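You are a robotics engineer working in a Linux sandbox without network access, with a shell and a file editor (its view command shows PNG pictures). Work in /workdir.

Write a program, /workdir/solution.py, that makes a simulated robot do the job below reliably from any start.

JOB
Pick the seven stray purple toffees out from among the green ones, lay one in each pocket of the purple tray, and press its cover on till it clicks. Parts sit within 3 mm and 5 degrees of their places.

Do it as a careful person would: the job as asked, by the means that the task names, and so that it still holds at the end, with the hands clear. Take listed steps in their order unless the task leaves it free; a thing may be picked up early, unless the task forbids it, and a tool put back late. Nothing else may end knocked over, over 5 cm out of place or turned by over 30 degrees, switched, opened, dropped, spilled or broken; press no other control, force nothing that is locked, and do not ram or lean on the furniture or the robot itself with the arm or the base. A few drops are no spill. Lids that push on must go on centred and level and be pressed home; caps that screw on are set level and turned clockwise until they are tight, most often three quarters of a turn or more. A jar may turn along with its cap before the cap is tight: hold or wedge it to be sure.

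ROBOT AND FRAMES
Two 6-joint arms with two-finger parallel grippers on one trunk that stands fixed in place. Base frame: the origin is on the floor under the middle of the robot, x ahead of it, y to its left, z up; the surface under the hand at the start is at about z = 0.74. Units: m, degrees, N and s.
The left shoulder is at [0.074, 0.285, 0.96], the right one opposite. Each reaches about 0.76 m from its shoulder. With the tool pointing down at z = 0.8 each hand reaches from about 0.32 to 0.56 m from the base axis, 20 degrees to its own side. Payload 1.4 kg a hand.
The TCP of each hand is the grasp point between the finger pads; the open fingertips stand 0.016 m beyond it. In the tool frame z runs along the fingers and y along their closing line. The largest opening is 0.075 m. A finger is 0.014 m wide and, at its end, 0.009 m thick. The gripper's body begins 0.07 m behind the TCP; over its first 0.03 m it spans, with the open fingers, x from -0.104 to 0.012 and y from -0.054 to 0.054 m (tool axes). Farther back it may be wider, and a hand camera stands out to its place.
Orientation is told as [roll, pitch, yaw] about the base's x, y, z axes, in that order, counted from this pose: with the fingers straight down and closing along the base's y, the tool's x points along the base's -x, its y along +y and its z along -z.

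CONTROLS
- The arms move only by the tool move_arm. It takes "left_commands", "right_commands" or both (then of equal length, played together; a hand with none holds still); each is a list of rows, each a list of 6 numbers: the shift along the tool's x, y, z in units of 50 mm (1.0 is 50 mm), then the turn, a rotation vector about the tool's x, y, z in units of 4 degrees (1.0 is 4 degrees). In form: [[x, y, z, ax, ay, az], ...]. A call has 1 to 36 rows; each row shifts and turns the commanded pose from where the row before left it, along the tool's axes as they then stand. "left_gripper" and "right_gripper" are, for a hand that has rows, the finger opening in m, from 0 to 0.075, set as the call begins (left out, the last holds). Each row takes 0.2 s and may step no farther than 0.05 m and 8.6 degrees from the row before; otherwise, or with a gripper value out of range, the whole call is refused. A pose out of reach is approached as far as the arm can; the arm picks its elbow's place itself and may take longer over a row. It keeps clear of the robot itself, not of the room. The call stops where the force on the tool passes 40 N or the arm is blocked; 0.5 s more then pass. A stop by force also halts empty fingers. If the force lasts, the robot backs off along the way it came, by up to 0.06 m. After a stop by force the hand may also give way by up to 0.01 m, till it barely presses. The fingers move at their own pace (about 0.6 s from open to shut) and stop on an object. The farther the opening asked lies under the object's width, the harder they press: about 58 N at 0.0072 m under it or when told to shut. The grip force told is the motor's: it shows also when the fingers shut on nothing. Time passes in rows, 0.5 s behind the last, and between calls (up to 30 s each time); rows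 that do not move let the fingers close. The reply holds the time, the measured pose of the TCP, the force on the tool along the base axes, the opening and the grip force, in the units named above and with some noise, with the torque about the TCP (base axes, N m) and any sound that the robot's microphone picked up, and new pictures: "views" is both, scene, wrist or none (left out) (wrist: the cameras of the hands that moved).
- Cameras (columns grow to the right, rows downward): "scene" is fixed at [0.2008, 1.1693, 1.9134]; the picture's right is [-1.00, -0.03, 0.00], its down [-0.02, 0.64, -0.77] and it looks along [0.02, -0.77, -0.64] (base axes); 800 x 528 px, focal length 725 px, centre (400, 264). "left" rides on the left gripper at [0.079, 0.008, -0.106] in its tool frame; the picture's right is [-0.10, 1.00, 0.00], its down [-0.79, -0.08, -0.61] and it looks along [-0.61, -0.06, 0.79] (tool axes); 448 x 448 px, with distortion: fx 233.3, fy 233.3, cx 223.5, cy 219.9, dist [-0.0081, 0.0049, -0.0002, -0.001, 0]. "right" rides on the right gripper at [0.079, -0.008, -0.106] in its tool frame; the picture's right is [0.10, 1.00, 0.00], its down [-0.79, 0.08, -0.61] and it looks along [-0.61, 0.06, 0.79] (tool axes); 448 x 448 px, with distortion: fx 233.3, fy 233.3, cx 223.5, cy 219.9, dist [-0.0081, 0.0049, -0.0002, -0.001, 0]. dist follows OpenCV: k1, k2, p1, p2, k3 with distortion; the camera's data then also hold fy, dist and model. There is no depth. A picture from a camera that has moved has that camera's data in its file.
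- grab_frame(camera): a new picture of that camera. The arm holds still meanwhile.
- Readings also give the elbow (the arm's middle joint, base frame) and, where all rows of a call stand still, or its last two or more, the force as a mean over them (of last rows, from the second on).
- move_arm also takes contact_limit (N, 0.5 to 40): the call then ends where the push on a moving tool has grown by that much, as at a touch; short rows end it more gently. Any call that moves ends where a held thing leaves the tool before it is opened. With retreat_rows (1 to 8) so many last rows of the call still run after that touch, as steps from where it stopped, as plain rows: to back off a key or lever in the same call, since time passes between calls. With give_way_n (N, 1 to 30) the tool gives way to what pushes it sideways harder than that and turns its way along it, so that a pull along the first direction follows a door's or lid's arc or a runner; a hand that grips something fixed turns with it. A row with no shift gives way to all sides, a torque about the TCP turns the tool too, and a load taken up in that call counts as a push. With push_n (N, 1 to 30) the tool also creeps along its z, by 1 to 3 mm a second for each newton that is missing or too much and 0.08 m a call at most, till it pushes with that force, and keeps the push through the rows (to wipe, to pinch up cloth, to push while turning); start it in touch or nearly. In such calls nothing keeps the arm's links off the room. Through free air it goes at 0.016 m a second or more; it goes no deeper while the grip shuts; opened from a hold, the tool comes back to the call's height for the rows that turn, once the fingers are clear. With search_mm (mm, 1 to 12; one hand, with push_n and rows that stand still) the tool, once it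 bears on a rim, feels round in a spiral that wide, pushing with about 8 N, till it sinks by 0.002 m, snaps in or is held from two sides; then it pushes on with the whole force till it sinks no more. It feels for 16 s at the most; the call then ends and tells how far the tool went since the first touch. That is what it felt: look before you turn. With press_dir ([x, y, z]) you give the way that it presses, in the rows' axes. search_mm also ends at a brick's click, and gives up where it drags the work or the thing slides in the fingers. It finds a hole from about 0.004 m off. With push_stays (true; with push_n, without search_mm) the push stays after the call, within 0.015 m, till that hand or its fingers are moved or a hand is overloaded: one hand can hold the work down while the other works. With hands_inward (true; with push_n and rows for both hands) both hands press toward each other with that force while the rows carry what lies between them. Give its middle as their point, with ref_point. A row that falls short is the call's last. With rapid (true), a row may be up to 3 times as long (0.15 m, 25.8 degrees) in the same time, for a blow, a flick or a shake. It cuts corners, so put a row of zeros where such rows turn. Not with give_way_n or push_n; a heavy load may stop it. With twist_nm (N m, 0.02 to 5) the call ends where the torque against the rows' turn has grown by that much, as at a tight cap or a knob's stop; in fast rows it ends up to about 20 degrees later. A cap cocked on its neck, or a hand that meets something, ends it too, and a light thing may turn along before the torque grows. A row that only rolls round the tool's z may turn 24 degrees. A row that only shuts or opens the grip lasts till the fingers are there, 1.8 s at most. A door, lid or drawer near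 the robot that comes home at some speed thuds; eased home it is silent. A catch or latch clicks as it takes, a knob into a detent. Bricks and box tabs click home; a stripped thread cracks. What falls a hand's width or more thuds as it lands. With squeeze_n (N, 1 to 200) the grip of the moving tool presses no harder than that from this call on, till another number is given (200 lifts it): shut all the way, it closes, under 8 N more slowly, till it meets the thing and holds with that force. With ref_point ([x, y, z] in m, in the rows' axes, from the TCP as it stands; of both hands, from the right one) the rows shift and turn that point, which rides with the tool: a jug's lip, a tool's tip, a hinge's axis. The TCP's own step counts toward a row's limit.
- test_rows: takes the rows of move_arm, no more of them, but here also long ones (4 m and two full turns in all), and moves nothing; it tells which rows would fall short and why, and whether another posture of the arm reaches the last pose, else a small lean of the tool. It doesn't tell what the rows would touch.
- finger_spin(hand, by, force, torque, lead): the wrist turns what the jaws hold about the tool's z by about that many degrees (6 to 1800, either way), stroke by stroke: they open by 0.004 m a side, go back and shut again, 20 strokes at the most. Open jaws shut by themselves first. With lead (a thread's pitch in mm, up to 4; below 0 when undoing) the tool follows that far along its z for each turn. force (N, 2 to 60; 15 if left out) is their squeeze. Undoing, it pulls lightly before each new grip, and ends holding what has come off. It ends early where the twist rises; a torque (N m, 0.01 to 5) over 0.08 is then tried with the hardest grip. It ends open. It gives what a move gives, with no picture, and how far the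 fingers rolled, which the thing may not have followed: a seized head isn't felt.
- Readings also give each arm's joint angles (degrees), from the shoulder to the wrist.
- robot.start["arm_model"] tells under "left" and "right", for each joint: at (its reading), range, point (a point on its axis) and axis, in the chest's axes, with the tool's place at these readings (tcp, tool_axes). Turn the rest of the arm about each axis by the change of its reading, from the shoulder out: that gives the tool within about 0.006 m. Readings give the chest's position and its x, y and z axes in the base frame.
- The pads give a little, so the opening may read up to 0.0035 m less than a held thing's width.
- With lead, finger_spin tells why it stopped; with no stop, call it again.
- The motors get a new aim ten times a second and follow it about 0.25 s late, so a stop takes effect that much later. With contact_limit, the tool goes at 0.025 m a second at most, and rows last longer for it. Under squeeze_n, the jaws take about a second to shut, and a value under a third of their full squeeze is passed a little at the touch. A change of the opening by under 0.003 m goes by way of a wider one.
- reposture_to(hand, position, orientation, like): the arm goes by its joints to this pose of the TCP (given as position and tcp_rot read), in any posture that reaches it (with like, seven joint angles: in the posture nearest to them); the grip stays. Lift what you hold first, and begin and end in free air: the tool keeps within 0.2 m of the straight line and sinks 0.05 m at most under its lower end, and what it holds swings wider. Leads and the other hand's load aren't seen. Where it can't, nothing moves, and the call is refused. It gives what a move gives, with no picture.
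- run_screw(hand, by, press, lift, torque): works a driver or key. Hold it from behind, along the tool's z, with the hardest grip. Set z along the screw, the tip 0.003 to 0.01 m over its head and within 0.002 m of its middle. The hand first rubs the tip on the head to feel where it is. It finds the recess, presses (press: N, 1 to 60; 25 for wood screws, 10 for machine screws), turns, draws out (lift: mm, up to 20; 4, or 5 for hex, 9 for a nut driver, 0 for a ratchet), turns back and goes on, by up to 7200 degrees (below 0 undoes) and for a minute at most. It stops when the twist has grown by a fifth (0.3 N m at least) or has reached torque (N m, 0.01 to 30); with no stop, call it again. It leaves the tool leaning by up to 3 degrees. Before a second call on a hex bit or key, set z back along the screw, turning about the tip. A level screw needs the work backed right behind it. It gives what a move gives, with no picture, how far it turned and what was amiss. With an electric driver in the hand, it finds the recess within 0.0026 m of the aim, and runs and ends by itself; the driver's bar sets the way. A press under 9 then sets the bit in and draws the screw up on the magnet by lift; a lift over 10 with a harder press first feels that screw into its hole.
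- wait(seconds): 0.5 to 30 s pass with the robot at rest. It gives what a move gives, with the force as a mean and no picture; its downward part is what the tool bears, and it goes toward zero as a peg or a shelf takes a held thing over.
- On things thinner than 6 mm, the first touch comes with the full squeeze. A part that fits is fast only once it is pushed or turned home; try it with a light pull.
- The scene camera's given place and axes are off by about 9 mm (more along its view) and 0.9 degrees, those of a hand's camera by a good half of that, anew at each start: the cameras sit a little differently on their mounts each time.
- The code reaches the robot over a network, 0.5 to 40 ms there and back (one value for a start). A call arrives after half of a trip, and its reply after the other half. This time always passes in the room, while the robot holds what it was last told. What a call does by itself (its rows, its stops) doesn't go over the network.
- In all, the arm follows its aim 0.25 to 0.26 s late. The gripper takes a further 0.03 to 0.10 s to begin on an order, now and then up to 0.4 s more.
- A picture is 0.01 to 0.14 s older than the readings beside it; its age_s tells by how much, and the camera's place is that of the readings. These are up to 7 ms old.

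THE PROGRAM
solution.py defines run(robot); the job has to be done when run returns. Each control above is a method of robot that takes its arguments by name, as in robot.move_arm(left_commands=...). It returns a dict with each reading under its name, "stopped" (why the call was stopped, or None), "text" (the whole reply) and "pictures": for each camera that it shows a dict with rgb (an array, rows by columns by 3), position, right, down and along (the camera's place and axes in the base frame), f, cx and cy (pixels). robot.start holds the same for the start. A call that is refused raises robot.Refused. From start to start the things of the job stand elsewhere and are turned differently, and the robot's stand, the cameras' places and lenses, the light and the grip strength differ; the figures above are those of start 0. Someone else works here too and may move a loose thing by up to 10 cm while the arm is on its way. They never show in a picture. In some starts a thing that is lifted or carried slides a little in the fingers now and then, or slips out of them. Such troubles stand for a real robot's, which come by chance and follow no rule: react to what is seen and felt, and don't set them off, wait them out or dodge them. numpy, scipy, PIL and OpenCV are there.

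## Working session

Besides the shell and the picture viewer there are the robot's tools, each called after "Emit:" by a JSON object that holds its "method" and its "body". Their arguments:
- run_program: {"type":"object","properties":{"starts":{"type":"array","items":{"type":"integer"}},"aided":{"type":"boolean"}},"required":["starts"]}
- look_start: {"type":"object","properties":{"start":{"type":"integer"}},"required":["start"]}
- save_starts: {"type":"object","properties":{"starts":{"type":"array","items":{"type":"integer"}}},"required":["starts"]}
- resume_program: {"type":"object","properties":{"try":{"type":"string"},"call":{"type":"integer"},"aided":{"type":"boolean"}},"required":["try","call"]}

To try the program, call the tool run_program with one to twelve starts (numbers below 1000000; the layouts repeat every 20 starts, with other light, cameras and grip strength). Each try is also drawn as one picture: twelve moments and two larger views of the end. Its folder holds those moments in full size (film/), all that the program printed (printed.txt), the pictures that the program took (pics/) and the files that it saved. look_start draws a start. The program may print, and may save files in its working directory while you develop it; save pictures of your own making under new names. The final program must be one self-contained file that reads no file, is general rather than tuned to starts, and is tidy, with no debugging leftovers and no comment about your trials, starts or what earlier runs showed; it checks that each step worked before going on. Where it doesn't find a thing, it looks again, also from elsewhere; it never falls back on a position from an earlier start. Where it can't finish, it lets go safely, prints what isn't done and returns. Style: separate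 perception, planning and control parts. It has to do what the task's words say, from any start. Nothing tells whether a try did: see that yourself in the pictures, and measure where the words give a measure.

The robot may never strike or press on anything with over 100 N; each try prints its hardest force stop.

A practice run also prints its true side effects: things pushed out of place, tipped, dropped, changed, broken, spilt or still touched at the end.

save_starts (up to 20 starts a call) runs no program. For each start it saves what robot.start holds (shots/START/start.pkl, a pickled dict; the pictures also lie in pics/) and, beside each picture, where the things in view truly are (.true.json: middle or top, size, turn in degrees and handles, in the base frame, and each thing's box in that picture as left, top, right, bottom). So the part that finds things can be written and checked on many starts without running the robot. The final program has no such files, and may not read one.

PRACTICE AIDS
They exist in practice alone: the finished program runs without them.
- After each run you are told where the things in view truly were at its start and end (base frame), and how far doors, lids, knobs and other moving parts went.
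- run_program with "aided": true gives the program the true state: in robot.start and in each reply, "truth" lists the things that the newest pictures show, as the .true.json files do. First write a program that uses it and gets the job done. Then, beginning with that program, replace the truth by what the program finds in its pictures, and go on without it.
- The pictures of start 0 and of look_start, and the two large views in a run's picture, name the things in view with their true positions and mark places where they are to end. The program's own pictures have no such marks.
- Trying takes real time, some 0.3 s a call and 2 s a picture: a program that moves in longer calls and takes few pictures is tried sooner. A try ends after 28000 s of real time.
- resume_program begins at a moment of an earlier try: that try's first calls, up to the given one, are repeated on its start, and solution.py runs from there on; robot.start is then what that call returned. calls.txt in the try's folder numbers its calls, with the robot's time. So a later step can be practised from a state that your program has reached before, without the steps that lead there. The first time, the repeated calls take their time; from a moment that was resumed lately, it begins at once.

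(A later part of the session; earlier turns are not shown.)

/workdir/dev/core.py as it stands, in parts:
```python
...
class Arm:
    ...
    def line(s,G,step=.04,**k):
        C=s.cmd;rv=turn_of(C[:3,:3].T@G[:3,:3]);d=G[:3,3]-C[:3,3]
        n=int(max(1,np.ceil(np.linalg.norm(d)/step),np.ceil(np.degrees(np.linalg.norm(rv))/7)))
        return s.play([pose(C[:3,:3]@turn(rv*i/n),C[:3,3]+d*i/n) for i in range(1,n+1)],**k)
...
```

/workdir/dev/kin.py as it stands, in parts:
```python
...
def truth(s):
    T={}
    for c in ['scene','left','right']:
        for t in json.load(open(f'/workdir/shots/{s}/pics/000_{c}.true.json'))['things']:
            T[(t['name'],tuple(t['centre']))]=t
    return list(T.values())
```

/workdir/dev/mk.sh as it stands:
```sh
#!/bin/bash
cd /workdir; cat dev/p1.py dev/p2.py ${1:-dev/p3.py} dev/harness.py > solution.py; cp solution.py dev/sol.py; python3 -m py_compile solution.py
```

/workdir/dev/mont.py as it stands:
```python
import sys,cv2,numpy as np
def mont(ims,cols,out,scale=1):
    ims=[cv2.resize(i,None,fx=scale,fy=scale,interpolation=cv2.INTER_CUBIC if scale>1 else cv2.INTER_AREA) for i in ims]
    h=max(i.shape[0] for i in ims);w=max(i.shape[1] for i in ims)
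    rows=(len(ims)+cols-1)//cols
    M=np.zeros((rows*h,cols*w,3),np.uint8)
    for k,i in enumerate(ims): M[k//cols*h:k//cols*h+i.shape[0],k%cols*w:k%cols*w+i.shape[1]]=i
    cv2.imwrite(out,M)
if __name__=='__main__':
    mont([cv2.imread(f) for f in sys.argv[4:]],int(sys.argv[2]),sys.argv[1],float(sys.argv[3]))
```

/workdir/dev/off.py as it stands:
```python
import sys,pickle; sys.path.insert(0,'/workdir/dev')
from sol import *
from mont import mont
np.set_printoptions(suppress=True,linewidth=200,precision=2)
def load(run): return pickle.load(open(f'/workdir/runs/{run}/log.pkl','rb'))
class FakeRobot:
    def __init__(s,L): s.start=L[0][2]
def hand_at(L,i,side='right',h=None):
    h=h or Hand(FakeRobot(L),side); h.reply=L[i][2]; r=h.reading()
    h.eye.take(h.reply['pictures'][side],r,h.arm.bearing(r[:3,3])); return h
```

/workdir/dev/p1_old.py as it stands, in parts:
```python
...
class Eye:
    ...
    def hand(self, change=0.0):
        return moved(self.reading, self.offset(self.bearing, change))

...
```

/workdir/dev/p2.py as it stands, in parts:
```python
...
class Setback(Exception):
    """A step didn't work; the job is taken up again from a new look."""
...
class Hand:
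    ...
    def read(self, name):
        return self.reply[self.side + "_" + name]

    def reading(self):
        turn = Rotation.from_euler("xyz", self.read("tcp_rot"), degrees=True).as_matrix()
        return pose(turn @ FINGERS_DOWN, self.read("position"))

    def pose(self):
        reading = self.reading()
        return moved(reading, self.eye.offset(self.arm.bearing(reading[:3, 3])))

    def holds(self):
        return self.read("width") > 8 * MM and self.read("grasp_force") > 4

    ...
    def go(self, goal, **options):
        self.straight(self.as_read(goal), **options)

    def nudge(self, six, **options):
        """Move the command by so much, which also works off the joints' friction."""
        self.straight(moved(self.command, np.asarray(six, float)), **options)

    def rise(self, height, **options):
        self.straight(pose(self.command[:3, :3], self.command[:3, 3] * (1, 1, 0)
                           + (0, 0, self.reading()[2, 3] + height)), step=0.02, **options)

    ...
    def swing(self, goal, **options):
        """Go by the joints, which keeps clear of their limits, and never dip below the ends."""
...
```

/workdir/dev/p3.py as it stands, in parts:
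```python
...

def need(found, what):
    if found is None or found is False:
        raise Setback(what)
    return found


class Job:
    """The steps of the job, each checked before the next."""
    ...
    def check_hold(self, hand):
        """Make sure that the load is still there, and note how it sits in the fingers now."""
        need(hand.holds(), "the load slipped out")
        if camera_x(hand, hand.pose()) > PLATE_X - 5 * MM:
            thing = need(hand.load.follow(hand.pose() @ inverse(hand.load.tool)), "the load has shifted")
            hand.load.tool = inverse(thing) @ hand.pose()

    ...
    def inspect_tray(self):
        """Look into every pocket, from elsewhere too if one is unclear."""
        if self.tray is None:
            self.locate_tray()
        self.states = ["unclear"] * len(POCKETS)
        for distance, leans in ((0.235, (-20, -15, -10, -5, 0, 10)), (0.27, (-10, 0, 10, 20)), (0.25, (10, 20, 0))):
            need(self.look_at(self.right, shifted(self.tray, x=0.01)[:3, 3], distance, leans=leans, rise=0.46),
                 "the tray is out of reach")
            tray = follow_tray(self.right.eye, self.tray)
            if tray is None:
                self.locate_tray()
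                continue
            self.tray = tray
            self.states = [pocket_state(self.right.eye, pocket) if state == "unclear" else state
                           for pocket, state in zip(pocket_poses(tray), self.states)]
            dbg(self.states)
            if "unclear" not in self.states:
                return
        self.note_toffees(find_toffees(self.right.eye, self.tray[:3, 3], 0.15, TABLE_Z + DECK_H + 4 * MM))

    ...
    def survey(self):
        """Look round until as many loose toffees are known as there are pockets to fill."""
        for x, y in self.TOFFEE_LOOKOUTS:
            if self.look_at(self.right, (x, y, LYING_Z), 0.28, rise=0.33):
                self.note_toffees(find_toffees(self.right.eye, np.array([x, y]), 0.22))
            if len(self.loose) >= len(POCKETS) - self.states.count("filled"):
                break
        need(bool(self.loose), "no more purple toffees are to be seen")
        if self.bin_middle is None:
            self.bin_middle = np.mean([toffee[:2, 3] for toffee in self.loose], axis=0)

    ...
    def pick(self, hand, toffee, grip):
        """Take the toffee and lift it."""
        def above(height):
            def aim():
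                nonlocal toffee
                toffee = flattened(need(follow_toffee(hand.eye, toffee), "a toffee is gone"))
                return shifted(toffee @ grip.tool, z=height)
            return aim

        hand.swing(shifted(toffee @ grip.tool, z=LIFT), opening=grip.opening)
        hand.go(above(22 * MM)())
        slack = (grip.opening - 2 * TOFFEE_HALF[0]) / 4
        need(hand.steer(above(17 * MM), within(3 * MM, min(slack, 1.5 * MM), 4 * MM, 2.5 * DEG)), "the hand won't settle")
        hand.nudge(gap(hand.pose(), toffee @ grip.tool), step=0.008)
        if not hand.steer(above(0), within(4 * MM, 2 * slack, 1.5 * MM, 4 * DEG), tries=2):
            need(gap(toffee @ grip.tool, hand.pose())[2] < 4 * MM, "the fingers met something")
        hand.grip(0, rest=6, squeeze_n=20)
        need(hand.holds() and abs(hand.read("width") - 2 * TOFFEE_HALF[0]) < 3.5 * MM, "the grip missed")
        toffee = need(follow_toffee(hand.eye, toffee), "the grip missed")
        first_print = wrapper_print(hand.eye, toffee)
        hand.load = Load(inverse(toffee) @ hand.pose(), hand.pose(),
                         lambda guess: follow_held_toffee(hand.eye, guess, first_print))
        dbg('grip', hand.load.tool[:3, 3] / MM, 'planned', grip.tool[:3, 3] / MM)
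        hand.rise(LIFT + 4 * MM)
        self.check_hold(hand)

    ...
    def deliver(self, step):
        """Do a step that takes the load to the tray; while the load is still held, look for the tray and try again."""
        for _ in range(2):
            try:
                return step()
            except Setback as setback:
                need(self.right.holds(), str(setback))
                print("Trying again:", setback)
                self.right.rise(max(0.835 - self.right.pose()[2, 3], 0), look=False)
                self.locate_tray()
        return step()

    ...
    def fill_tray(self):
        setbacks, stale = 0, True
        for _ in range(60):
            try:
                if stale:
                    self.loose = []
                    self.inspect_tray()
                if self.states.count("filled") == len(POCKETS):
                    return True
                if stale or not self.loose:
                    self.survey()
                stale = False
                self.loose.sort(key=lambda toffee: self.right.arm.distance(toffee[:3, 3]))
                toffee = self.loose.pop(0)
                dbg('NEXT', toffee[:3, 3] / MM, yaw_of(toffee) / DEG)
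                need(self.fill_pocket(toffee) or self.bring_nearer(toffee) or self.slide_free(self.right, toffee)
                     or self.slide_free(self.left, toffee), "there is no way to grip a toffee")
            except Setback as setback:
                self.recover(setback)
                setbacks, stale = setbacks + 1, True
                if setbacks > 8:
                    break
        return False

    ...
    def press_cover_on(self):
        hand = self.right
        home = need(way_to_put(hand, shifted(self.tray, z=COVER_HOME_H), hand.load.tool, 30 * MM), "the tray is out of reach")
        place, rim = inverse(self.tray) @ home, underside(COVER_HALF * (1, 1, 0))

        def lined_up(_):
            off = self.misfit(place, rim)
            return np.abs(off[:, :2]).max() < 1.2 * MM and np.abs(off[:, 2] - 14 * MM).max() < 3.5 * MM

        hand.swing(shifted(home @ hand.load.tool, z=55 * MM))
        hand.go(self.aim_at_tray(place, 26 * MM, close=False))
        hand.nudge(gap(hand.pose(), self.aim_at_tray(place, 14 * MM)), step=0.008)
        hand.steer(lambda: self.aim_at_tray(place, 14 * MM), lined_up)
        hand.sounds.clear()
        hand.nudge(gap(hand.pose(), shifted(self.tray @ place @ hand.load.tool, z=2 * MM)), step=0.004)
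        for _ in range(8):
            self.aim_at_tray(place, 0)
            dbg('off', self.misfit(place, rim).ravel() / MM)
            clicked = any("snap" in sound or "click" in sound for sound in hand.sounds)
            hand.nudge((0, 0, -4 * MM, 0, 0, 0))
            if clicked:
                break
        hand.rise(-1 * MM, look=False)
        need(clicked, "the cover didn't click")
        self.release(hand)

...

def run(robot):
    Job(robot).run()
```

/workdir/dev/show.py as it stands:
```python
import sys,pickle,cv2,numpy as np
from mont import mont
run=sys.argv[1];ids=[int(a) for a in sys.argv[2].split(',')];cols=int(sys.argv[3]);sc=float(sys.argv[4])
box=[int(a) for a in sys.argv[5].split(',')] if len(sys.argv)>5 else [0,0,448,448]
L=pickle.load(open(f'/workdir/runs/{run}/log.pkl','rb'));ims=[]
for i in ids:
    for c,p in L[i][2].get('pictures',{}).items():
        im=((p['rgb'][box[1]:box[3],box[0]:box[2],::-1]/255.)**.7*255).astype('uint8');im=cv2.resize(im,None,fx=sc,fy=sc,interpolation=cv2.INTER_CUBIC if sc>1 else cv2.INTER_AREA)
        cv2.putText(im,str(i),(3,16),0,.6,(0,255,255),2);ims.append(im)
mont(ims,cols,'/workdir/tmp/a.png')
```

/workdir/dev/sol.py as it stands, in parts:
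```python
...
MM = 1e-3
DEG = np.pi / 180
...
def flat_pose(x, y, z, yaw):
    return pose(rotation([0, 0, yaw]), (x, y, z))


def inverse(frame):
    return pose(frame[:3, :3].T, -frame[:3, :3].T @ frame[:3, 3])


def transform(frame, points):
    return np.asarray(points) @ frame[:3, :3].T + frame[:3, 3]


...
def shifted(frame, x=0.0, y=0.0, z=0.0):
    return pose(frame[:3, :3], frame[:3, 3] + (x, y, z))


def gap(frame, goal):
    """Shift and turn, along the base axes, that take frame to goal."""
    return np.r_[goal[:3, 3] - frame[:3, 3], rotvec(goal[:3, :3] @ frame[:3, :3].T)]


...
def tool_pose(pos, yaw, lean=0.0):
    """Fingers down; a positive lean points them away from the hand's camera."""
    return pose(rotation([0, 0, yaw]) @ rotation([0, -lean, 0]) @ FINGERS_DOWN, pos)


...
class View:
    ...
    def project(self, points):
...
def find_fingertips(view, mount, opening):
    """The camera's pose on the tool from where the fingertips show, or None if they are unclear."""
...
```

```bash
cd /workdir && sed -i 's/x.name not in(.run.,.play.,.straight.)/x.name not in("run","play","straight","follow","fill_tray","close_tray","<lambda>","deliver")/' dev/harness.py; cut -c1-200 runs/013_start3/trace.txt | sed 's/fill_tray>//; s/>follow//; s/deliver><lambda>>//' | sed -n 28,215p
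```

```text
13 27.1 fill_pocket>pick>nudge r [0.2576, -0.1095, 0.7728] [3.8, 18.6, 78.7] F[0.4, 0.2, 0.8] w0.0417 g0.1  
   # toffee [ 256.37 -112.45  748.1 ] 167.4 0.94
   # steer [-0.66 -0.42  0.59  0.02  0.08 -0.2 ]
14 29.7 fill_pocket>pick>grip r [0.2579, -0.1108, 0.7711] [4.0, 18.8, 78.8] F[0.4, 0.5, 0.6] w0.0303 g16.0  
   # toffee [ 257.49 -112.23  748.13] 167.56 0.92
   # grip [-0.11 -1.39 12.45] planned [ 0.   -2.59 14.77]
15 31.1 fill_pocket>pick>rise r [0.2583, -0.1099, 0.8349] [4.1, 19.0, 78.9] F[-0.7, 0.1, -1.0] w0.0303 g16.4  
   # held 0.98 0.85 0.81
16 34.1 fill_pocket>put_in_pocket>swing r [0.2365, -0.4057, 0.8398] [3.5, 19.0, -1.2] F[2.1, -0.4, 0.1] w0.0303 g15.5  
   # held 0.96 0.83 0.83
   # level match_tray [ 245.75 -342.94  740.  ] -92.05 254 370 [ 0.21 -4.88 -8.63] True
17 35.2 fill_pocket>put_in_pocket>go r [0.2104, -0.408, 0.7988] [3.0, 18.6, -1.4] F[1.4, -1.1, 2.4] w0.0303 g16.5  
   # held 0.96 0.83 0.84
   # level match_tray [ 246.32 -343.91  740.  ] -91.91 199 370 [ 0.36 -4.98 -7.39] True
18 36.2 fill_pocket>put_in_pocket>nudge r [0.2086, -0.4085, 0.7874] [2.8, 19.0, -1.2] F[1.1, -0.7, 0.6] w0.0303 g15.9  
   # held 0.96 0.84 0.82
   # level match_tray [ 246.4 -344.   740. ] -91.85 180 370 [ 0.32 -5.13 -7.59] True
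   # steer [ 0.97 -0.75 -2.36  0.11  0.17  0.24]
19 37.5 fill_pocket>put_in_pocket>nudge r [0.2084, -0.4091, 0.7769] [3.0, 19.3, -0.9] F[0.0, 0.8, 3.5] w0.0303 g16.1  
   # held 0.95 0.83 0.82
   # level match_tray [ 246.27 -344.31  740.  ] -91.8 176 370 [ 0.33 -5.14 -7.66] True
   # sunk [0.45 1.17 2.51 0.5  1.17 2.65 0.45 1.14 2.53 0.5  1.14 2.67]
20 38.7 fill_pocket>put_in_pocket>release>grip r [0.2084, -0.4084, 0.7771] [3.1, 19.4, -0.8] F[-0.4, 0.2, 1.5] w0.0362 g0.1  
21 40.0 fill_pocket>put_in_pocket>release>rise r [0.2061, -0.4081, 0.8375] [3.1, 19.5, -0.6] F[0.5, 0.9, -2.3] w0.0362 g0.1  
22 41.5 fill_pocket>inspect_tray>look_at>swing r [0.3185, -0.3583, 0.8454] [-0.5, 25.1, -12.7] F[3.8, -1.9, -0.2] w0.0155 g0.0  
   # level match_tray [ 243.67 -339.48  740.  ] -92.02 267 370 [ -0.83  -5.04 -10.55] True
   # pocket 0.0 [-0.45 -0.88  0.06 -0.01 -0.05 -0.92] 0.36
   # ['empty', 'empty', 'empty', 'unclear', 'empty', 'empty', 'empty']
23 43.1 fill_pocket>inspect_tray>look_at>swing r [0.2961, -0.3509, 0.8914] [0.7, 15.5, -11.4] F[1.2, -0.3, 0.4] w0.0037 g0.0  
   # level match_tray [ 241.27 -340.82  740.  ] -91.63 288 370 [-1.43 -5.17 -7.21] True
   # pocket 0.0 [ 1.3  -1.75  0.1  -0.04 -0.04 -0.06] 0.44
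   # ['empty', 'empty', 'empty', 'filled', 'empty', 'empty', 'empty']
   # NEXT [ 348.96 -142.45  745.3 ] 96.53
24 45.5 fill_pocket>examine>look_at>swing r [0.3641, -0.1364, 0.8303] [1.5, 5.5, 28.7] F[-4.7, -3.2, 0.3] w0.0037 g0.0  
   # toffees [([343, -146, 746], 0.92)]
25 47.1 fill_pocket>pick>swing r [0.3449, -0.1459, 0.8307] [-0.4, 20.2, 7.2] F[-3.1, -1.0, 0.3] w0.0416 g0.1  
   # toffee [ 345.49 -147.77  751.13] 96.06 0.94
26 48.1 fill_pocket>pick>go r [0.3489, -0.1471, 0.798] [-0.4, 20.2, 6.2] F[0.1, -0.2, 0.6] w0.0416 g0.1  
   # toffee [ 345.54 -147.39  752.42] 96.18 0.97
   # steer [-0.79 -0.01 -6.6  -0.21  0.11 -0.15]
27 48.9 fill_pocket>pick>steer>nudge r [0.3477, -0.1464, 0.7915] [-0.7, 20.2, 5.9] F[4.4, 1.3, -1.4] w0.0416 g0.0  
   # toffee [ 345.03 -146.3   752.65] 96.43 0.94
   # steer [-0.1   0.39  0.12  0.03  0.13  0.33]
28 50.1 fill_pocket>pick>nudge r [0.3458, -0.147, 0.7732] [-0.6, 20.8, 6.0] F[-0.1, 0.0, 2.7] w0.0416 g0.0  
   # toffee [ 345.2  -146.46  752.47] 96.45 0.94
   # steer [ 1.97  0.83  1.25  0.   -0.48  0.27]
29 50.9 fill_pocket>pick>steer>nudge r [0.3472, -0.1467, 0.7732] [-0.8, 20.6, 6.0] F[-4.4, -2.6, 1.4] w0.0416 g0.0  
   # toffee [ 345.38 -146.5   753.1 ] 96.52 0.94
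   # steer [ 0.75  0.49  1.88  0.18 -0.26  0.28]
30 51.7 fill_pocket>pick>steer>nudge r [0.3482, -0.1474, 0.7732] [-0.9, 20.4, 6.1] F[-6.2, -1.9, 0.2] w0.0416 g0.0  
   # toffee [ 345.7  -147.59  753.02] 96.55 0.94
   # steer [ 0.07  0.11  1.8   0.28 -0.04  0.19]
31 54.3 fill_pocket>pick>grip r [0.3486, -0.1466, 0.7733] [-0.7, 20.3, 6.2] F[-0.3, -0.3, 0.4] w0.0304 g17.2  
   # toffee [ 345.55 -146.79  752.16] 96.54 0.94
   # grip [-0.11 -2.92 13.96] planned [ 0.   -2.59 14.77]
32 55.7 fill_pocket>pick>rise r [0.3493, -0.146, 0.8355] [-0.8, 20.5, 6.2] F[0.1, -1.3, -1.2] w0.0304 g16.6  
   # held 0.99 0.9 0.86
33 58.1 fill_pocket>put_in_pocket>swing r [0.2388, -0.3611, 0.8375] [3.0, 19.3, -0.9] F[0.4, 0.7, 1.0] w0.0304 g16.9  
   # held 0.96 0.88 0.84
   # level match_tray [ 242.12 -344.78  740.  ] -91.97 210 370 [-0.25 -5.12 -8.03] False
34 59.0 fill_pocket>deliver>rise r [0.2382, -0.361, 0.84] [3.1, 19.2, -0.8] F[1.8, -0.3, -2.1] w0.0304 g16.9  
35 60.1 fill_pocket>deliver>locate_tray>look_at>swing r [0.2821, -0.3555, 0.9161] [1.4, 20.1, -12.1] F[-5.2, 0.7, -0.9] w0.0304 g16.6  
   # level match_tray [ 243.08 -339.83  740.  ] -91.86 246 370 [-1.13 -5.4  -9.17] True
36 62.0 fill_pocket>put_in_pocket>swing r [0.2384, -0.36, 0.8386] [2.9, 19.5, -1.7] F[2.2, -0.1, 1.5] w0.0304 g16.3  
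   # held 0.96 0.88 0.83
   # level match_tray [ 242.16 -344.7   740.  ] -91.92 209 370 [-0.36 -5.16 -7.97] True
37 63.0 fill_pocket>put_in_pocket>go r [0.2082, -0.3646, 0.8003] [2.3, 18.8, -1.6] F[0.9, 1.4, 0.9] w0.0304 g16.9  
   # level match_tray [ 242.01 -346.66  740.  ] -92.0 150 370 [-0.2  -5.19 -7.66] True
38 64.1 fill_pocket>put_in_pocket>nudge r [0.2079, -0.3673, 0.7878] [2.1, 19.3, -1.2] F[-2.8, 0.6, 0.9] w0.0304 g17.3  
   # level match_tray [ 242.59 -345.43  740.  ] -91.81 135 370 [-0.12 -5.27 -7.71] True
   # steer [ 0.82  0.72 -1.13 -0.12 -0.07 -0.12]
39 65.3 fill_pocket>put_in_pocket>nudge r [0.2092, -0.3678, 0.7772] [2.1, 19.3, -1.2] F[-0.1, 0.0, 0.5] w0.0304 g16.8  
   # held 0.95 0.86 0.82
   # level match_tray [ 242.55 -345.39  740.  ] -91.76 144 370 [-0.09 -5.32 -7.68] True
   # sunk [-1.13 -0.55  1.32 -1.21 -0.55  1.34 -1.13 -0.51  1.39 -1.21 -0.51  1.41]
40 66.7 fill_pocket>put_in_pocket>release>grip r [0.2093, -0.3679, 0.7767] [1.8, 19.2, -1.4] F[-0.2, -0.8, 2.3] w0.0375 g0.0  
41 68.1 fill_pocket>put_in_pocket>release>rise r [0.2075, -0.3676, 0.8361] [1.9, 19.5, -1.5] F[-0.1, 0.1, -3.8] w0.0375 g0.0  
42 69.8 fill_pocket>inspect_tray>look_at>swing r [0.3135, -0.3627, 0.8463] [-0.1, 25.3, -13.2] F[3.9, -1.7, -0.7] w0.0134 g0.0  
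   # level match_tray [ 244.11 -339.71  740.  ] -91.99 242 370 [ -0.76  -5.02 -10.73] True
   # pocket 0.0 [ 1.16  1.67  0.13 -0.07 -0.   -0.71] 0.72
   # pocket 0.0 [ 1.44 -1.47  0.17 -0.13 -0.08 -0.78] 0.53
   # ['empty', 'empty', 'filled', 'filled', 'empty', 'empty', 'empty']
   # NEXT [253.67  41.35 747.25] 172.03
43 74.2 fill_pocket>examine>look_at>swing r [0.263, 0.0571, 0.8369] [1.0, 4.9, 60.5] F[-3.2, -7.2, -0.9] w0.0047 g0.0  
   # toffees [([251, 35, 745], 0.89)]
44 76.0 fill_pocket>pick>swing r [0.2524, 0.0434, 0.8327] [2.6, 13.6, 82.2] F[2.7, 4.8, 0.2] w0.0418 g0.1  
   # toffee [254.35  32.92 747.45] 171.69 0.97
45 76.9 fill_pocket>pick>go r [0.2529, 0.0407, 0.7969] [2.9, 13.9, 82.1] F[0.7, 1.2, 2.0] w0.0418 g0.0  
   # toffee [256.18  32.2  747.86] 171.47 0.94
   # steer [ 4.28 -1.83 -6.84 -0.54 -0.23 -0.05]
46 77.7 fill_pocket>pick>steer>nudge r [0.2572, 0.038, 0.7899] [2.6, 14.5, 82.0] F[2.6, 6.0, -0.3] w0.0418 g0.0  
   # toffee [256.87  32.67 749.03] 171.5 0.94
   # steer [0.67 1.34 1.32 0.13 0.03 0.06]
47 78.7 fill_pocket>pick>nudge r [0.2576, 0.0396, 0.7748] [2.6, 14.4, 82.0] F[1.1, 0.6, 0.3] w0.0418 g0.1  
   # toffee [256.12  32.01 748.95] 171.56 0.94
   # steer [-0.49 -0.92 -0.65  0.03  0.04  0.11]
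48 81.3 fill_pocket>pick>grip r [0.2588, 0.0401, 0.7741] [2.5, 14.5, 82.2] F[0.3, 2.1, 0.9] w0.0305 g17.1  
   # toffee [257.17  31.83 748.87] 169.83 0.92
   # grip [-0.15 -8.33 14.56] planned [ 0.   -6.74 14.47]
49 82.7 fill_pocket>pick>rise r [0.2575, 0.0375, 0.8344] [2.6, 15.0, 82.4] F[0.6, 2.2, -1.4] w0.0305 g17.2  
   # held 0.97 0.85 0.84
50 86.4 fill_pocket>put_in_pocket>swing r [0.2481, -0.3163, 0.8404] [1.0, 15.3, 0.5] F[4.4, 0.3, -1.0] w0.0305 g17.6  
   # held 0.95 0.83 0.84
   # level match_tray [ 237.09 -346.35  740.  ] -91.93 202 370 [-1.37 -5.19 -6.97] True
51 87.4 fill_pocket>put_in_pocket>go r [0.21, -0.3243, 0.7992] [1.9, 14.5, 0.0] F[1.0, 0.9, 1.1] w0.0305 g17.2  
   # level match_tray [ 238.63 -348.61  740.  ] -91.95 123 370 [-1.05 -5.42 -6.38] True
52 88.5 fill_pocket>put_in_pocket>nudge r [0.21, -0.3246, 0.7875] [2.1, 15.2, 0.5] F[-0.4, -0.1, 0.2] w0.0305 g17.0  
   # level match_tray [ 237.91 -348.2   740.  ] -91.85 105 370 [-1.01 -5.4  -6.96] True
   # steer [ 0.86 -0.77 -0.97 -0.31 -0.31 -0.07]
53 89.7 fill_pocket>put_in_pocket>nudge r [0.2134, -0.3256, 0.7767] [2.0, 14.4, 0.5] F[0.0, 0.8, 2.0] w0.0305 g17.2  
   # level match_tray [ 237.77 -348.27  740.  ] -91.86 107 370 [-1.07 -5.38 -6.4 ] True
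   # sunk [ 0.03 -2.89  1.67 -0.11 -2.89  1.2   0.03 -2.82  1.76 -0.11 -2.83  1.28]
54 90.9 fill_pocket>put_in_pocket>release>grip r [0.213, -0.3255, 0.7768] [2.1, 14.4, 0.5] F[0.7, 0.1, 0.9] w0.0372 g0.1  
55 92.2 fill_pocket>put_in_pocket>release>rise r [0.2109, -0.3259, 0.837] [2.1, 14.6, 0.4] F[-0.1, 1.0, -2.3] w0.0372 g0.1  
56 93.8 fill_pocket>inspect_tray>look_at>swing r [0.3098, -0.3651, 0.8459] [1.2, 25.2, -13.6] F[4.3, -2.1, -0.5] w0.0163 g0.2  
   # level match_tray [ 244.3 -340.5  740. ] -92.23 222 370 [ -0.94  -5.11 -10.7 ] True
   # pocket 0.0 [ 0.59  2.93  0.17 -0.14  0.01  0.38] 0.31
   # pocket 0.0 [ 1.38  1.59  0.06 -0.05  0.01 -0.55] 0.5
   # pocket 0.0 [ 1.33 -1.47  0.2  -0.14 -0.08 -0.98] 0.56
   # ['empty', 'unclear', 'filled', 'filled', 'empty', 'empty', 'empty']
57 94.9 fill_pocket>inspect_tray>look_at>swing r [0.3, -0.3529, 0.8923] [0.9, 14.9, -11.6] F[4.5, -1.9, -0.6] w0.0047 g0.1  
   # level match_tray [ 241.18 -340.83  740.  ] -91.51 228 370 [-1.4  -5.16 -7.44] True
   # pocket 0.0 [-1.81  3.03  0.08 -0.04  0.02 -0.21] 0.44
   # ['empty', 'filled', 'filled', 'filled', 'empty', 'empty', 'empty']
   # NEXT [344.73  -6.05 750.89] 134.04
58 98.6 fill_pocket>examine>look_at>swing r [0.3582, 0.0057, 0.8369] [1.6, 5.1, 45.8] F[-6.2, -6.9, -0.5] w0.0047 g0.0  
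   # toffees [([332, -16, 748], 0.97)]
59 100.2 fill_pocket>pick>swing r [0.3339, -0.0151, 0.8349] [1.1, 14.8, 44.2] F[-5.8, -7.1, -0.1] w0.0417 g0.1  
   # toffee [333.49 -15.95 751.03] 133.69 1.0
60 101.2 fill_pocket>pick>go r [0.3351, -0.0149, 0.7983] [1.3, 14.9, 44.0] F[2.9, 1.6, 0.8] w0.0417 g0.0  
   # toffee [334.88 -16.62 751.85] 133.42 0.94
   # steer [ 1.04 -0.52 -7.54 -0.27  0.18 -0.31]
61 102.0 fill_pocket>pick>steer>nudge r [0.3348, -0.0166, 0.7888] [1.1, 15.6, 43.6] F[-4.6, -3.4, 1.3] w0.0417 g0.0  
   # toffee [335.73 -17.68 752.05] 133.37 0.97
   # steer [ 2.2   0.12  2.16  0.34 -0.2   0.02]
62 103.0 fill_pocket>pick>nudge r [0.3365, -0.0146, 0.7755] [1.1, 15.0, 43.7] F[-0.2, 0.2, 1.1] w0.0417 g0.0  
   # toffee [335.11 -17.76 752.59] 133.23 0.92
   # steer [-0.12 -1.97 -1.01 -0.07  0.23 -0.23]
63 105.7 fill_pocket>pick>grip r [0.3361, -0.0151, 0.7743] [1.4, 15.0, 43.8] F[0.6, 1.3, 0.6] w0.03 g16.9  
   # toffee [334.12 -16.69 752.02] 133.57 0.89
   # grip [-0.24 -2.39 14.86] planned [ 0.   -1.74 14.47]
64 107.1 fill_pocket>pick>rise r [0.3362, -0.0162, 0.8328] [1.4, 15.5, 43.8] F[-0.6, -1.7, -0.8] w0.03 g17.7  
   # held 0.98 0.84 0.85
65 110.7 fill_pocket>put_in_pocket>swing r [0.2772, -0.3846, 0.8365] [3.8, 14.0, -0.9] F[4.8, -0.2, -0.9] w0.03 g17.9  
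   # held 0.84 0.7 0.82
   # level match_tray [ 243.95 -341.81  740.  ] -91.84 196 370 [-0.66 -5.09 -6.67] True
66 111.7 fill_pocket>put_in_pocket>go r [0.2811, -0.3865, 0.7994] [3.0, 13.7, -1.1] F[-3.5, 0.9, 1.5] w0.03 g17.2  
   # held 0.84 0.7 0.81
   # level match_tray [ 243.91 -341.25  740.  ] -91.58 190 370 [-0.56 -5.16 -5.92] True
67 112.8 fill_pocket>put_in_pocket>nudge r [0.2813, -0.3868, 0.7868] [2.8, 13.7, -1.3] F[0.3, -1.6, 1.6] w0.03 g17.7  
   # held 0.84 0.71 0.8
   # level match_tray [ 243.53 -341.    740.  ] -91.56 177 370 [-0.68 -5.25 -6.23] True
   # steer [-0.49  0.34 -0.71 -0.05  0.27  0.22]
68 114.0 fill_pocket>put_in_pocket>nudge r [0.2814, -0.3871, 0.7762] [2.6, 14.0, -1.4] F[0.4, 0.4, 0.7] w0.03 g17.0  
   # held 0.83 0.69 0.8
   # level match_tray [ 243.32 -341.19  740.  ] -91.6 161 370 [-0.68 -5.3  -6.18] True
   # sunk [-0.59 -0.79  1.01 -0.31 -0.79  0.99 -0.59 -0.94  0.93 -0.31 -0.94  0.9 ]
69 115.2 fill_pocket>put_in_pocket>release>grip r [0.2807, -0.387, 0.7758] [2.7, 14.3, -1.4] F[-0.6, -0.5, 0.0] w0.0361 g0.1  
70 116.6 fill_pocket>put_in_pocket>release>rise r [0.2793, -0.3863, 0.8339] [2.8, 14.7, -1.4] F[0.5, -0.3, -1.2] w0.0361 g0.1  
71 117.9 fill_pocket>inspect_tray>look_at>swing r [0.3152, -0.3559, 0.8448] [0.8, 25.2, -11.9] F[4.7, -0.9, -1.4] w0.0184 g0.2  
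   # level match_tray [ 243.24 -340.16  740.  ] -92.11 196 370 [ -1.05  -4.94 -10.78] True
   # pocket 0.0 [-1.76  3.92  0.12 -0.14  0.   -0.58] 0.56
   # pocket 0.0 [ 1.14  1.39  0.05 -0.    0.   -0.43] 0.61
   # pocket 0.0 [ 1.45 -0.77  0.16 -0.11 -0.09 -1.37] 0.67
   # pocket 0.0 [ 1.51  0.5   0.01  0.01 -0.01 -0.29] 0.56
   # ['empty', 'unclear', 'filled', 'filled', 'empty', 'empty', 'filled']
72 119.5 fill_pocket>inspect_tray>look_at>swing r [0.2981, -0.352, 0.8934] [0.9, 14.9, -11.7] F[1.4, -0.2, -0.1] w0.0046 g0.1  
   # level match_tray [ 241.   -340.69  740.  ] -91.89 210 370 [-1.52 -5.18 -7.17] True
   # pocket 0.03 [-1.71  2.96  0.11 -0.07  0.02  0.26] 0.5
   # ['empty', 'filled', 'filled', 'filled', 'empty', 'empty', 'filled']
   # NEXT [442.7  -65.96 750.04] 2.86
73 122.9 fill_pocket>examine>look_at>swing r [0.4468, -0.065, 0.836] [1.7, -4.7, 31.1] F[-7.7, -3.6, -0.3] w0.0046 g0.0  
   # toffees [([435, -66, 745], 0.97)]
74 127.9 fill_pocket>pick>swing r [0.4336, -0.0632, 0.8255] [-6.0, 13.4, -88.7] F[1.9, 1.1, -1.4] w0.0418 g0.0  
   # toffee [440.96 -63.56 743.16] 2.61 0.97
75 128.9 fill_pocket>pick>go r [0.4403, -0.0612, 0.7893] [-5.4, 13.6, -88.6] F[-4.8, -0.5, 1.5] w0.0418 g0.0  
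   # toffee [440.16 -64.66 742.9 ] 2.59 0.86
   # steer [-0.25 -1.05 -7.47  0.12  0.02 -0.14]
76 129.6 fill_pocket>pick>steer>nudge r [0.4409, -0.0617, 0.7823] [-5.4, 13.6, -88.7] F[-0.2, 0.8, 0.9] w0.0418 g0.0  
   # toffee [439.85 -64.97 742.72] 2.72 0.92
   # steer [-1.16 -0.86 -0.64  0.12  0.02  0.09]
77 131.0 fill_pocket>pick>nudge r [0.4415, -0.0617, 0.7718] [-5.0, 13.7, -88.6] F[3.8, 1.4, 3.6] w0.0415 g0.1  
   # toffee [440.24 -65.29 743.04] 2.58 0.86
   # steer [-1.37 -1.18 -6.82  0.01  0.41 -0.05]
78 131.8 fill_pocket>pick>steer>nudge r [0.4415, -0.0621, 0.7711] [-5.0, 13.8, -88.6] F[-5.0, -1.2, 8.4] w0.0415 g0.0  
   # toffee [440.02 -65.86 742.63] 2.51 0.89
   # steer [-1.58 -1.35 -6.53 -0.08  0.41 -0.14]
79 135.8 fill_pocket>pick>grip r [0.4509, -0.0575, 0.7729] [-2.7, 15.6, -88.1] F[-0.8, -0.8, 5.4] w0.0004 g0.0  
```

```bash
cd /workdir && cut -c1-330 runs/013_start3/trace.txt | sed 's/fill_tray>//; s/>follow//; s/deliver><lambda>>//' | sed -n 213,262p; cd dev; python3 show.py 013_start3 74,76,78,79 4 0.9
```

```text
   # toffee [440.02 -65.86 742.63] 2.51 0.89
   # steer [-1.58 -1.35 -6.53 -0.08  0.41 -0.14]
79 135.8 fill_pocket>pick>grip r [0.4509, -0.0575, 0.7729] [-2.7, 15.6, -88.1] F[-0.8, -0.8, 5.4] w0.0004 g0.0  
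80 137.4 recover>rise r [0.4357, -0.0643, 0.8386] [-6.6, 14.3, -89.2] F[-0.5, -0.5, -1.0] w0.0004 g0.0  
81 140.3 inspect_tray>look_at>swing r [0.3146, -0.3544, 0.8441] [2.0, 25.1, -11.6] F[2.3, -0.8, -0.2] w0.0048 g0.1  
   # level match_tray [ 242.65 -341.53  740.  ] -92.05 197 370 [ -0.86  -5.09 -10.72] True
   # pocket 0.0 [-1.22  4.18  0.09 -0.09  0.01  0.56] 0.39
   # pocket 0.0 [ 1.    1.48  0.06 -0.03  0.   -0.52] 0.61
   # pocket 0.0 [ 1.57 -1.11  0.11 -0.09 -0.08 -0.91] 0.56
   # pocket 0.0 [ 1.38  0.3  -0.01  0.01 -0.01 -0.38] 0.61
   # ['empty', 'unclear', 'filled', 'filled', 'empty', 'empty', 'filled']
82 141.5 inspect_tray>look_at>swing r [0.2982, -0.352, 0.8931] [1.2, 14.8, -11.7] F[3.9, -0.5, 0.3] w0.0048 g0.0  
   # level match_tray [ 240.93 -341.1   740.  ] -91.85 205 370 [-1.34 -5.23 -7.36] True
   # pocket 0.0 [-1.3   3.01  0.12 -0.07  0.02  0.46] 0.42
   # ['empty', 'filled', 'filled', 'filled', 'empty', 'empty', 'filled']
83 144.6 survey>look_at>swing r [0.3061, -0.0336, 0.9073] [1.3, 4.6, 48.2] F[-4.9, -5.6, -1.6] w0.0048 g0.0  
   # toffees [([451, -78, 745], 0.89)]
84 146.4 survey>look_at>swing r [0.341, 0.0631, 0.905] [1.7, -5.0, 52.5] F[5.1, 7.3, 1.7] w0.0048 g0.1  
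   # toffees [([345, 84, 745], 0.97), ([414, 40, 741], 1.0)]
   # NEXT [450.98 -77.7  744.64] 0.14
85 148.7 fill_pocket>examine>look_at>swing r [0.4556, -0.0773, 0.8272] [1.4, -4.3, 29.4] F[6.7, 3.4, 0.6] w0.0048 g0.1  
   # toffees [([453, -64, 747], 0.89)]
86 153.7 fill_pocket>pick>swing r [0.4515, -0.0621, 0.8261] [-6.0, 13.0, -91.1] F[-2.3, -0.4, -1.2] w0.0418 g0.1  
   # toffee [457.72 -62.71 742.06] 0.11 0.97
87 154.6 fill_pocket>pick>go r [0.4594, -0.0597, 0.8036] [-4.7, 14.2, -91.0] F[-3.9, -2.2, 6.9] w0.0415 g0.1  
   # toffee [458.21 -63.57 740.78] -0.05 0.97
   # steer [ -1.19  -1.46 -23.69  -0.78   0.62  -0.26]
88 155.8 recover>rise r [0.4559, -0.0596, 0.8392] [-5.6, 13.8, -91.3] F[4.0, 1.0, -0.9] w0.0416 g0.1  
89 159.5 inspect_tray>look_at>swing r [0.315, -0.3538, 0.8427] [1.9, 25.2, -11.6] F[-1.9, -0.2, -0.7] w0.005 g0.1  
   # level match_tray [ 242.98 -340.11  740.  ] -92.01 200 370 [ -0.96  -5.1  -11.04] True
   # pocket 0.0 [-1.81  4.08  0.05 -0.06  0.   -0.21] 0.53
   # pocket 0.0 [ 1.12  1.63  0.08 -0.01 -0.01 -0.8 ] 0.67
   # pocket 0.0 [ 1.35 -0.96  0.13 -0.1  -0.08 -1.25] 0.61
   # pocket 0.0 [ 1.33  0.46  0.03  0.   -0.02 -0.26] 0.53
   # ['empty', 'unclear', 'filled', 'filled', 'empty', 'empty', 'filled']
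90 160.6 inspect_tray>look_at>swing r [0.2957, -0.3514, 0.892] [1.5, 15.4, -11.5] F[5.9, -1.5, 0.2] w0.005 g0.0  
   # level match_tray [ 241.41 -341.29  740.  ] -91.88 210 370 [-1.47 -5.1  -7.43] True
   # pocket 0.03 [-1.66  3.31  0.12 -0.07  0.01 -0.38] 0.36
   # ['empty', 'unclear', 'filled', 'filled', 'empty', 'empty', 'filled']
91 161.8 inspect_tray>look_at>swing r [0.2541, -0.3434, 0.8774] [1.3, -5.0, -12.2] F[3.6, -1.0, 1.8] w0.005 g0.0  
   # level match_tray [ 240.71 -343.32  740.  ] -91.07 211 370 [-2.21 -4.82 -0.39] True
   # pocket 0.0 [ 1.7   2.67  0.21  0.18  0.   -0.28] 0.56
   # ['empty', 'filled', 'filled', 'filled', 'empty', 'empty', 'filled']
92 165.2 survey>look_at>swing r [0.3065, -0.0326, 0.901] [2.3, 4.0, 48.2] F[-2.1, -1.4, -0.2] w0.005 g0.0  
   # toffees [([453, -78, 751], 0.94)]
93 166.8 survey>look_at>swing r [0.3416, 0.0634, 0.8985] [2.5, -5.6, 52.7] F[-5.6, -6.5, -1.4] w0.005 g0.1  
   # toffees [([413, 38, 749], 1.0), ([345, 83, 750], 1.0)]
   # NEXT [453.   -77.91 751.24] 0.25
94 169.2 fill_pocket>examine>look_at>swing r [0.4576, -0.0786, 0.8281] [2.5, -5.1, 29.2] F[8.0, 3.6, 0.0] w0.005 g0.2  
   # toffees [([453, -65, 752], 0.86)]
```

View /workdir/tmp/a.png

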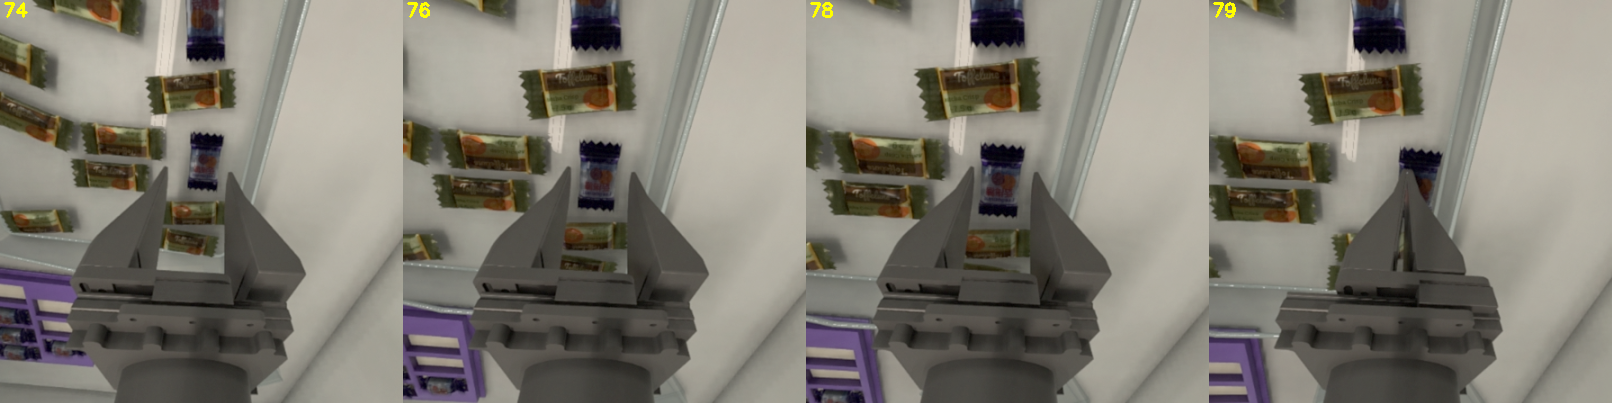

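```bash
cd /workdir/dev && cat > an15.py <<'EOF'
from off import *
L=load('013_start3');h=hand_at(L,2);e=h.eye;e.mount=find_fingertips(e.view,e.mount,h.read('width'))
hand_at(L,76,h=h);v=e.view;w=h.read('width')
# rectify onto plane x=8 in tool frame
y,z=np.meshgrid(np.arange(-70,70,.2),np.arange(-80,25,.2))
ims=[]
for x in (7.5,12):
    P=np.dstack([0*y+x,y,z])*MM
    px=v.project(transform(inverse(e.mount),P)).astype(np.float32)
    im=(np.clip(cv2.remap(v.rgb,px,None,cv2.INTER_CUBIC),0,1)**.7*255).astype('uint8')[...,::-1].copy()
    for k in range(-70,70,10): cv2.line(im,(int((k+70)*5),0),(int((k+70)*5),524),(0,255,0) if k else (0,0,255),1)
    for k in range(-80,25,10): cv2.line(im,(0,int((k+80)*5)),(700,int((k+80)*5)),(0,255,0) if k else (0,0,255),1)
    ims.append(im)
mont(ims,2,'/workdir/tmp/a.png');print(w)
from kin import truth
for s in range(20):
    T=truth(s);b=[t for t in T if 'bin' in t['name']][0];B=flat_pose(*b['centre'],b['yaw']*DEG)
    out=[]
    for t in T:
        if t['name']=='purple toffee':
            F=inverse(B)@flat_pose(*t['centre'],t['yaw']*DEG)
            # distance along closing line to outer wall
            d=[]
            for sg in(-1,1):
                u=F[:2,0]*sg;d.append(min((np.array([.16,.135])-np.sign(u)*F[:2,3])/np.maximum(np.abs(u),1e-6)))
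            out.append(int(min(d)/MM))
    print(s,b['centre'],b['yaw'],b['size'],sorted(out))
EOF
python3 an15.py
```

```text
0.0418
0 [0.303, 0.051, 0.765] -78.0 [0.32, 0.27, 0.05] [42, 42, 46, 48, 61, 130, 181]Traceback (most recent call last):
  File "/workdir/dev/an15.py", line 17, in <module>
    T=truth(s);b=[t for t in T if 'bin' in t['name']][0];B=flat_pose(*b['centre'],b['yaw']*DEG)
                 ~~~~~~~~~~~~~~~~~~~~~~~~~~~~~~~~~~~~^^^
IndexError: list index out of range
```

View /workdir/tmp/a.png

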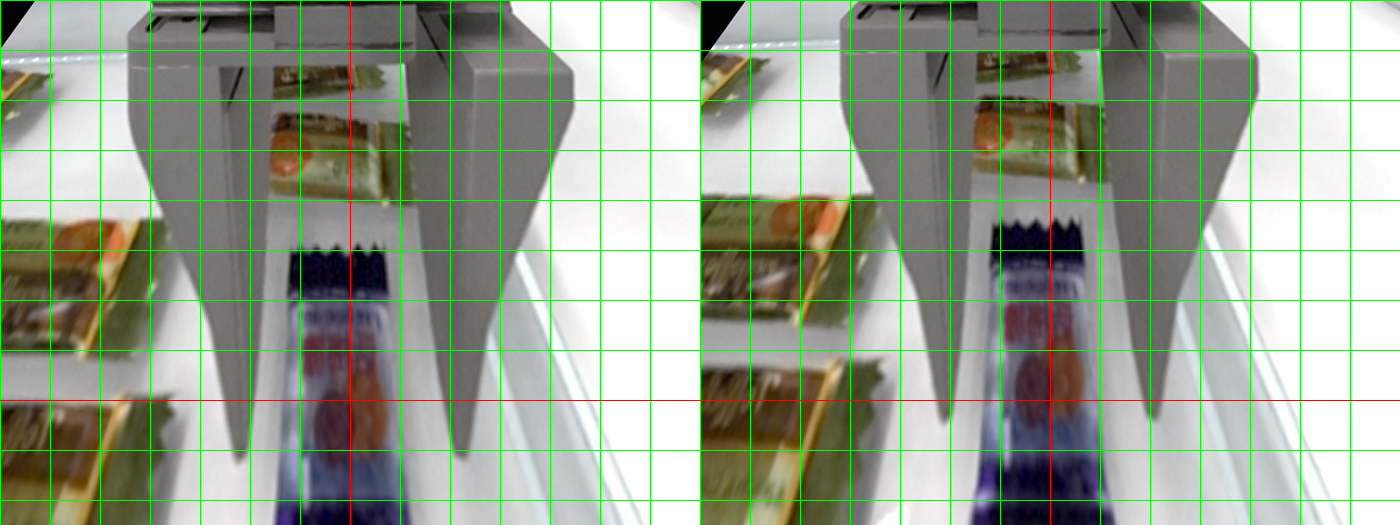

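```bash
cd /workdir && python3 - <<'EOF'
s=open('dev/p3.py').read()
s=s.replace('''def need(found, what):
    if found is None or found is False:
        raise Setback(what)
    return found
''','''def check(condition, what):
    if not condition:
        raise Setback(what)


def need(found, what):
    check(found is not None, what)
    return found
''')
import re
for a in ['need(hand.holds()','need(self.look_at','need(bool(','need(hand.steer','need(gap(','need(self.right.holds()','need(self.fill_pocket','need(clicked']:
    s=s.replace(a,'check'+a[4:])
s=s.replace('check(bool(self.loose),','check(self.loose,').replace('check(bool(found),','check(found,')
open('dev/p3.py','w').write(s)
open('dev/e11.py','w').write(s[:s.index('def run(robot)')]+'''
def run(robot):
    j=Job(robot);j.inspect_tray();h=j.right
    B=flat_pose(.344,-.024,0,3*DEG)
    for name,yaw,ds in (('side',3,range(4,50,3)),('back',93,range(0,70,6)),('front',-87,range(0,36,5))):
        for k,d in enumerate(ds):
            p=transform(B,[.03,-.16-d*MM-.008,.825])
            T=tool_pose(p,yaw*DEG,0)
            if k==0: h.swing(shifted(T,z=.03),opening=.010)
            h.go(T,look=False);h.nudge(gap(h.pose(),T)*.8,look=False)
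            h.nudge((0,0,-6*MM,0,0,0),look=False)
            lag0=h.reading()[2,3]-h.command[2,3]
            while h.pose()[2,3]>.764:
                h.nudge((0,0,-4*MM,0,0,0),look=False)
                if h.reading()[2,3]-h.command[2,3]-lag0>4*MM: break
            q=transform(inverse(B),h.pose()[:3,3])
            print(name,d,'d %.1f z %.1f'%((-q[1]-.16)/MM,q[2]/MM),h.read('force'))
            h.rise(.83-h.pose()[2,3],look=False)
''')
EOF
grep -n "need(" dev/p3.py | cut -c1-110; dev/mk.sh dev/e11.py
```

```text
13:def need(found, what):
74:            thing = need(hand.load.follow(hand.pose() @ inverse(hand.load.tool)), "the load has shifted")
176:                toffee = flattened(need(follow_toffee(hand.eye, toffee), "a toffee is gone"))
189:        toffee = need(follow_toffee(hand.eye, toffee), "the grip missed")
200:        self.tray = need(follow_tray(self.right.eye, self.tray, close), "the tray has moved")
221:        pocket = need(way_to_put(hand, pocket_poses(self.tray)[number], hand.load.tool, 38 * MM), "the poc
278:        way = need(way_to_put(hand, place, grip.tool, 38 * MM), "the clear place is out of reach")
299:        found = flattened(need(follow_toffee(hand.eye, seen.toffee), "a toffee is gone"))
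345:        grip = need(plan_cover_grip(hand, cover, self.tray), "the cover is out of reach")
350:                cover = need(follow_cover(hand.eye, cover), "the cover has moved")
360:        cover = need(follow_cover(hand.eye, cover), "the grip missed the handle")
367:        home = need(way_to_put(hand, shifted(self.tray, z=COVER_HOME_H), hand.load.tool, 30 * MM), "the tr
```

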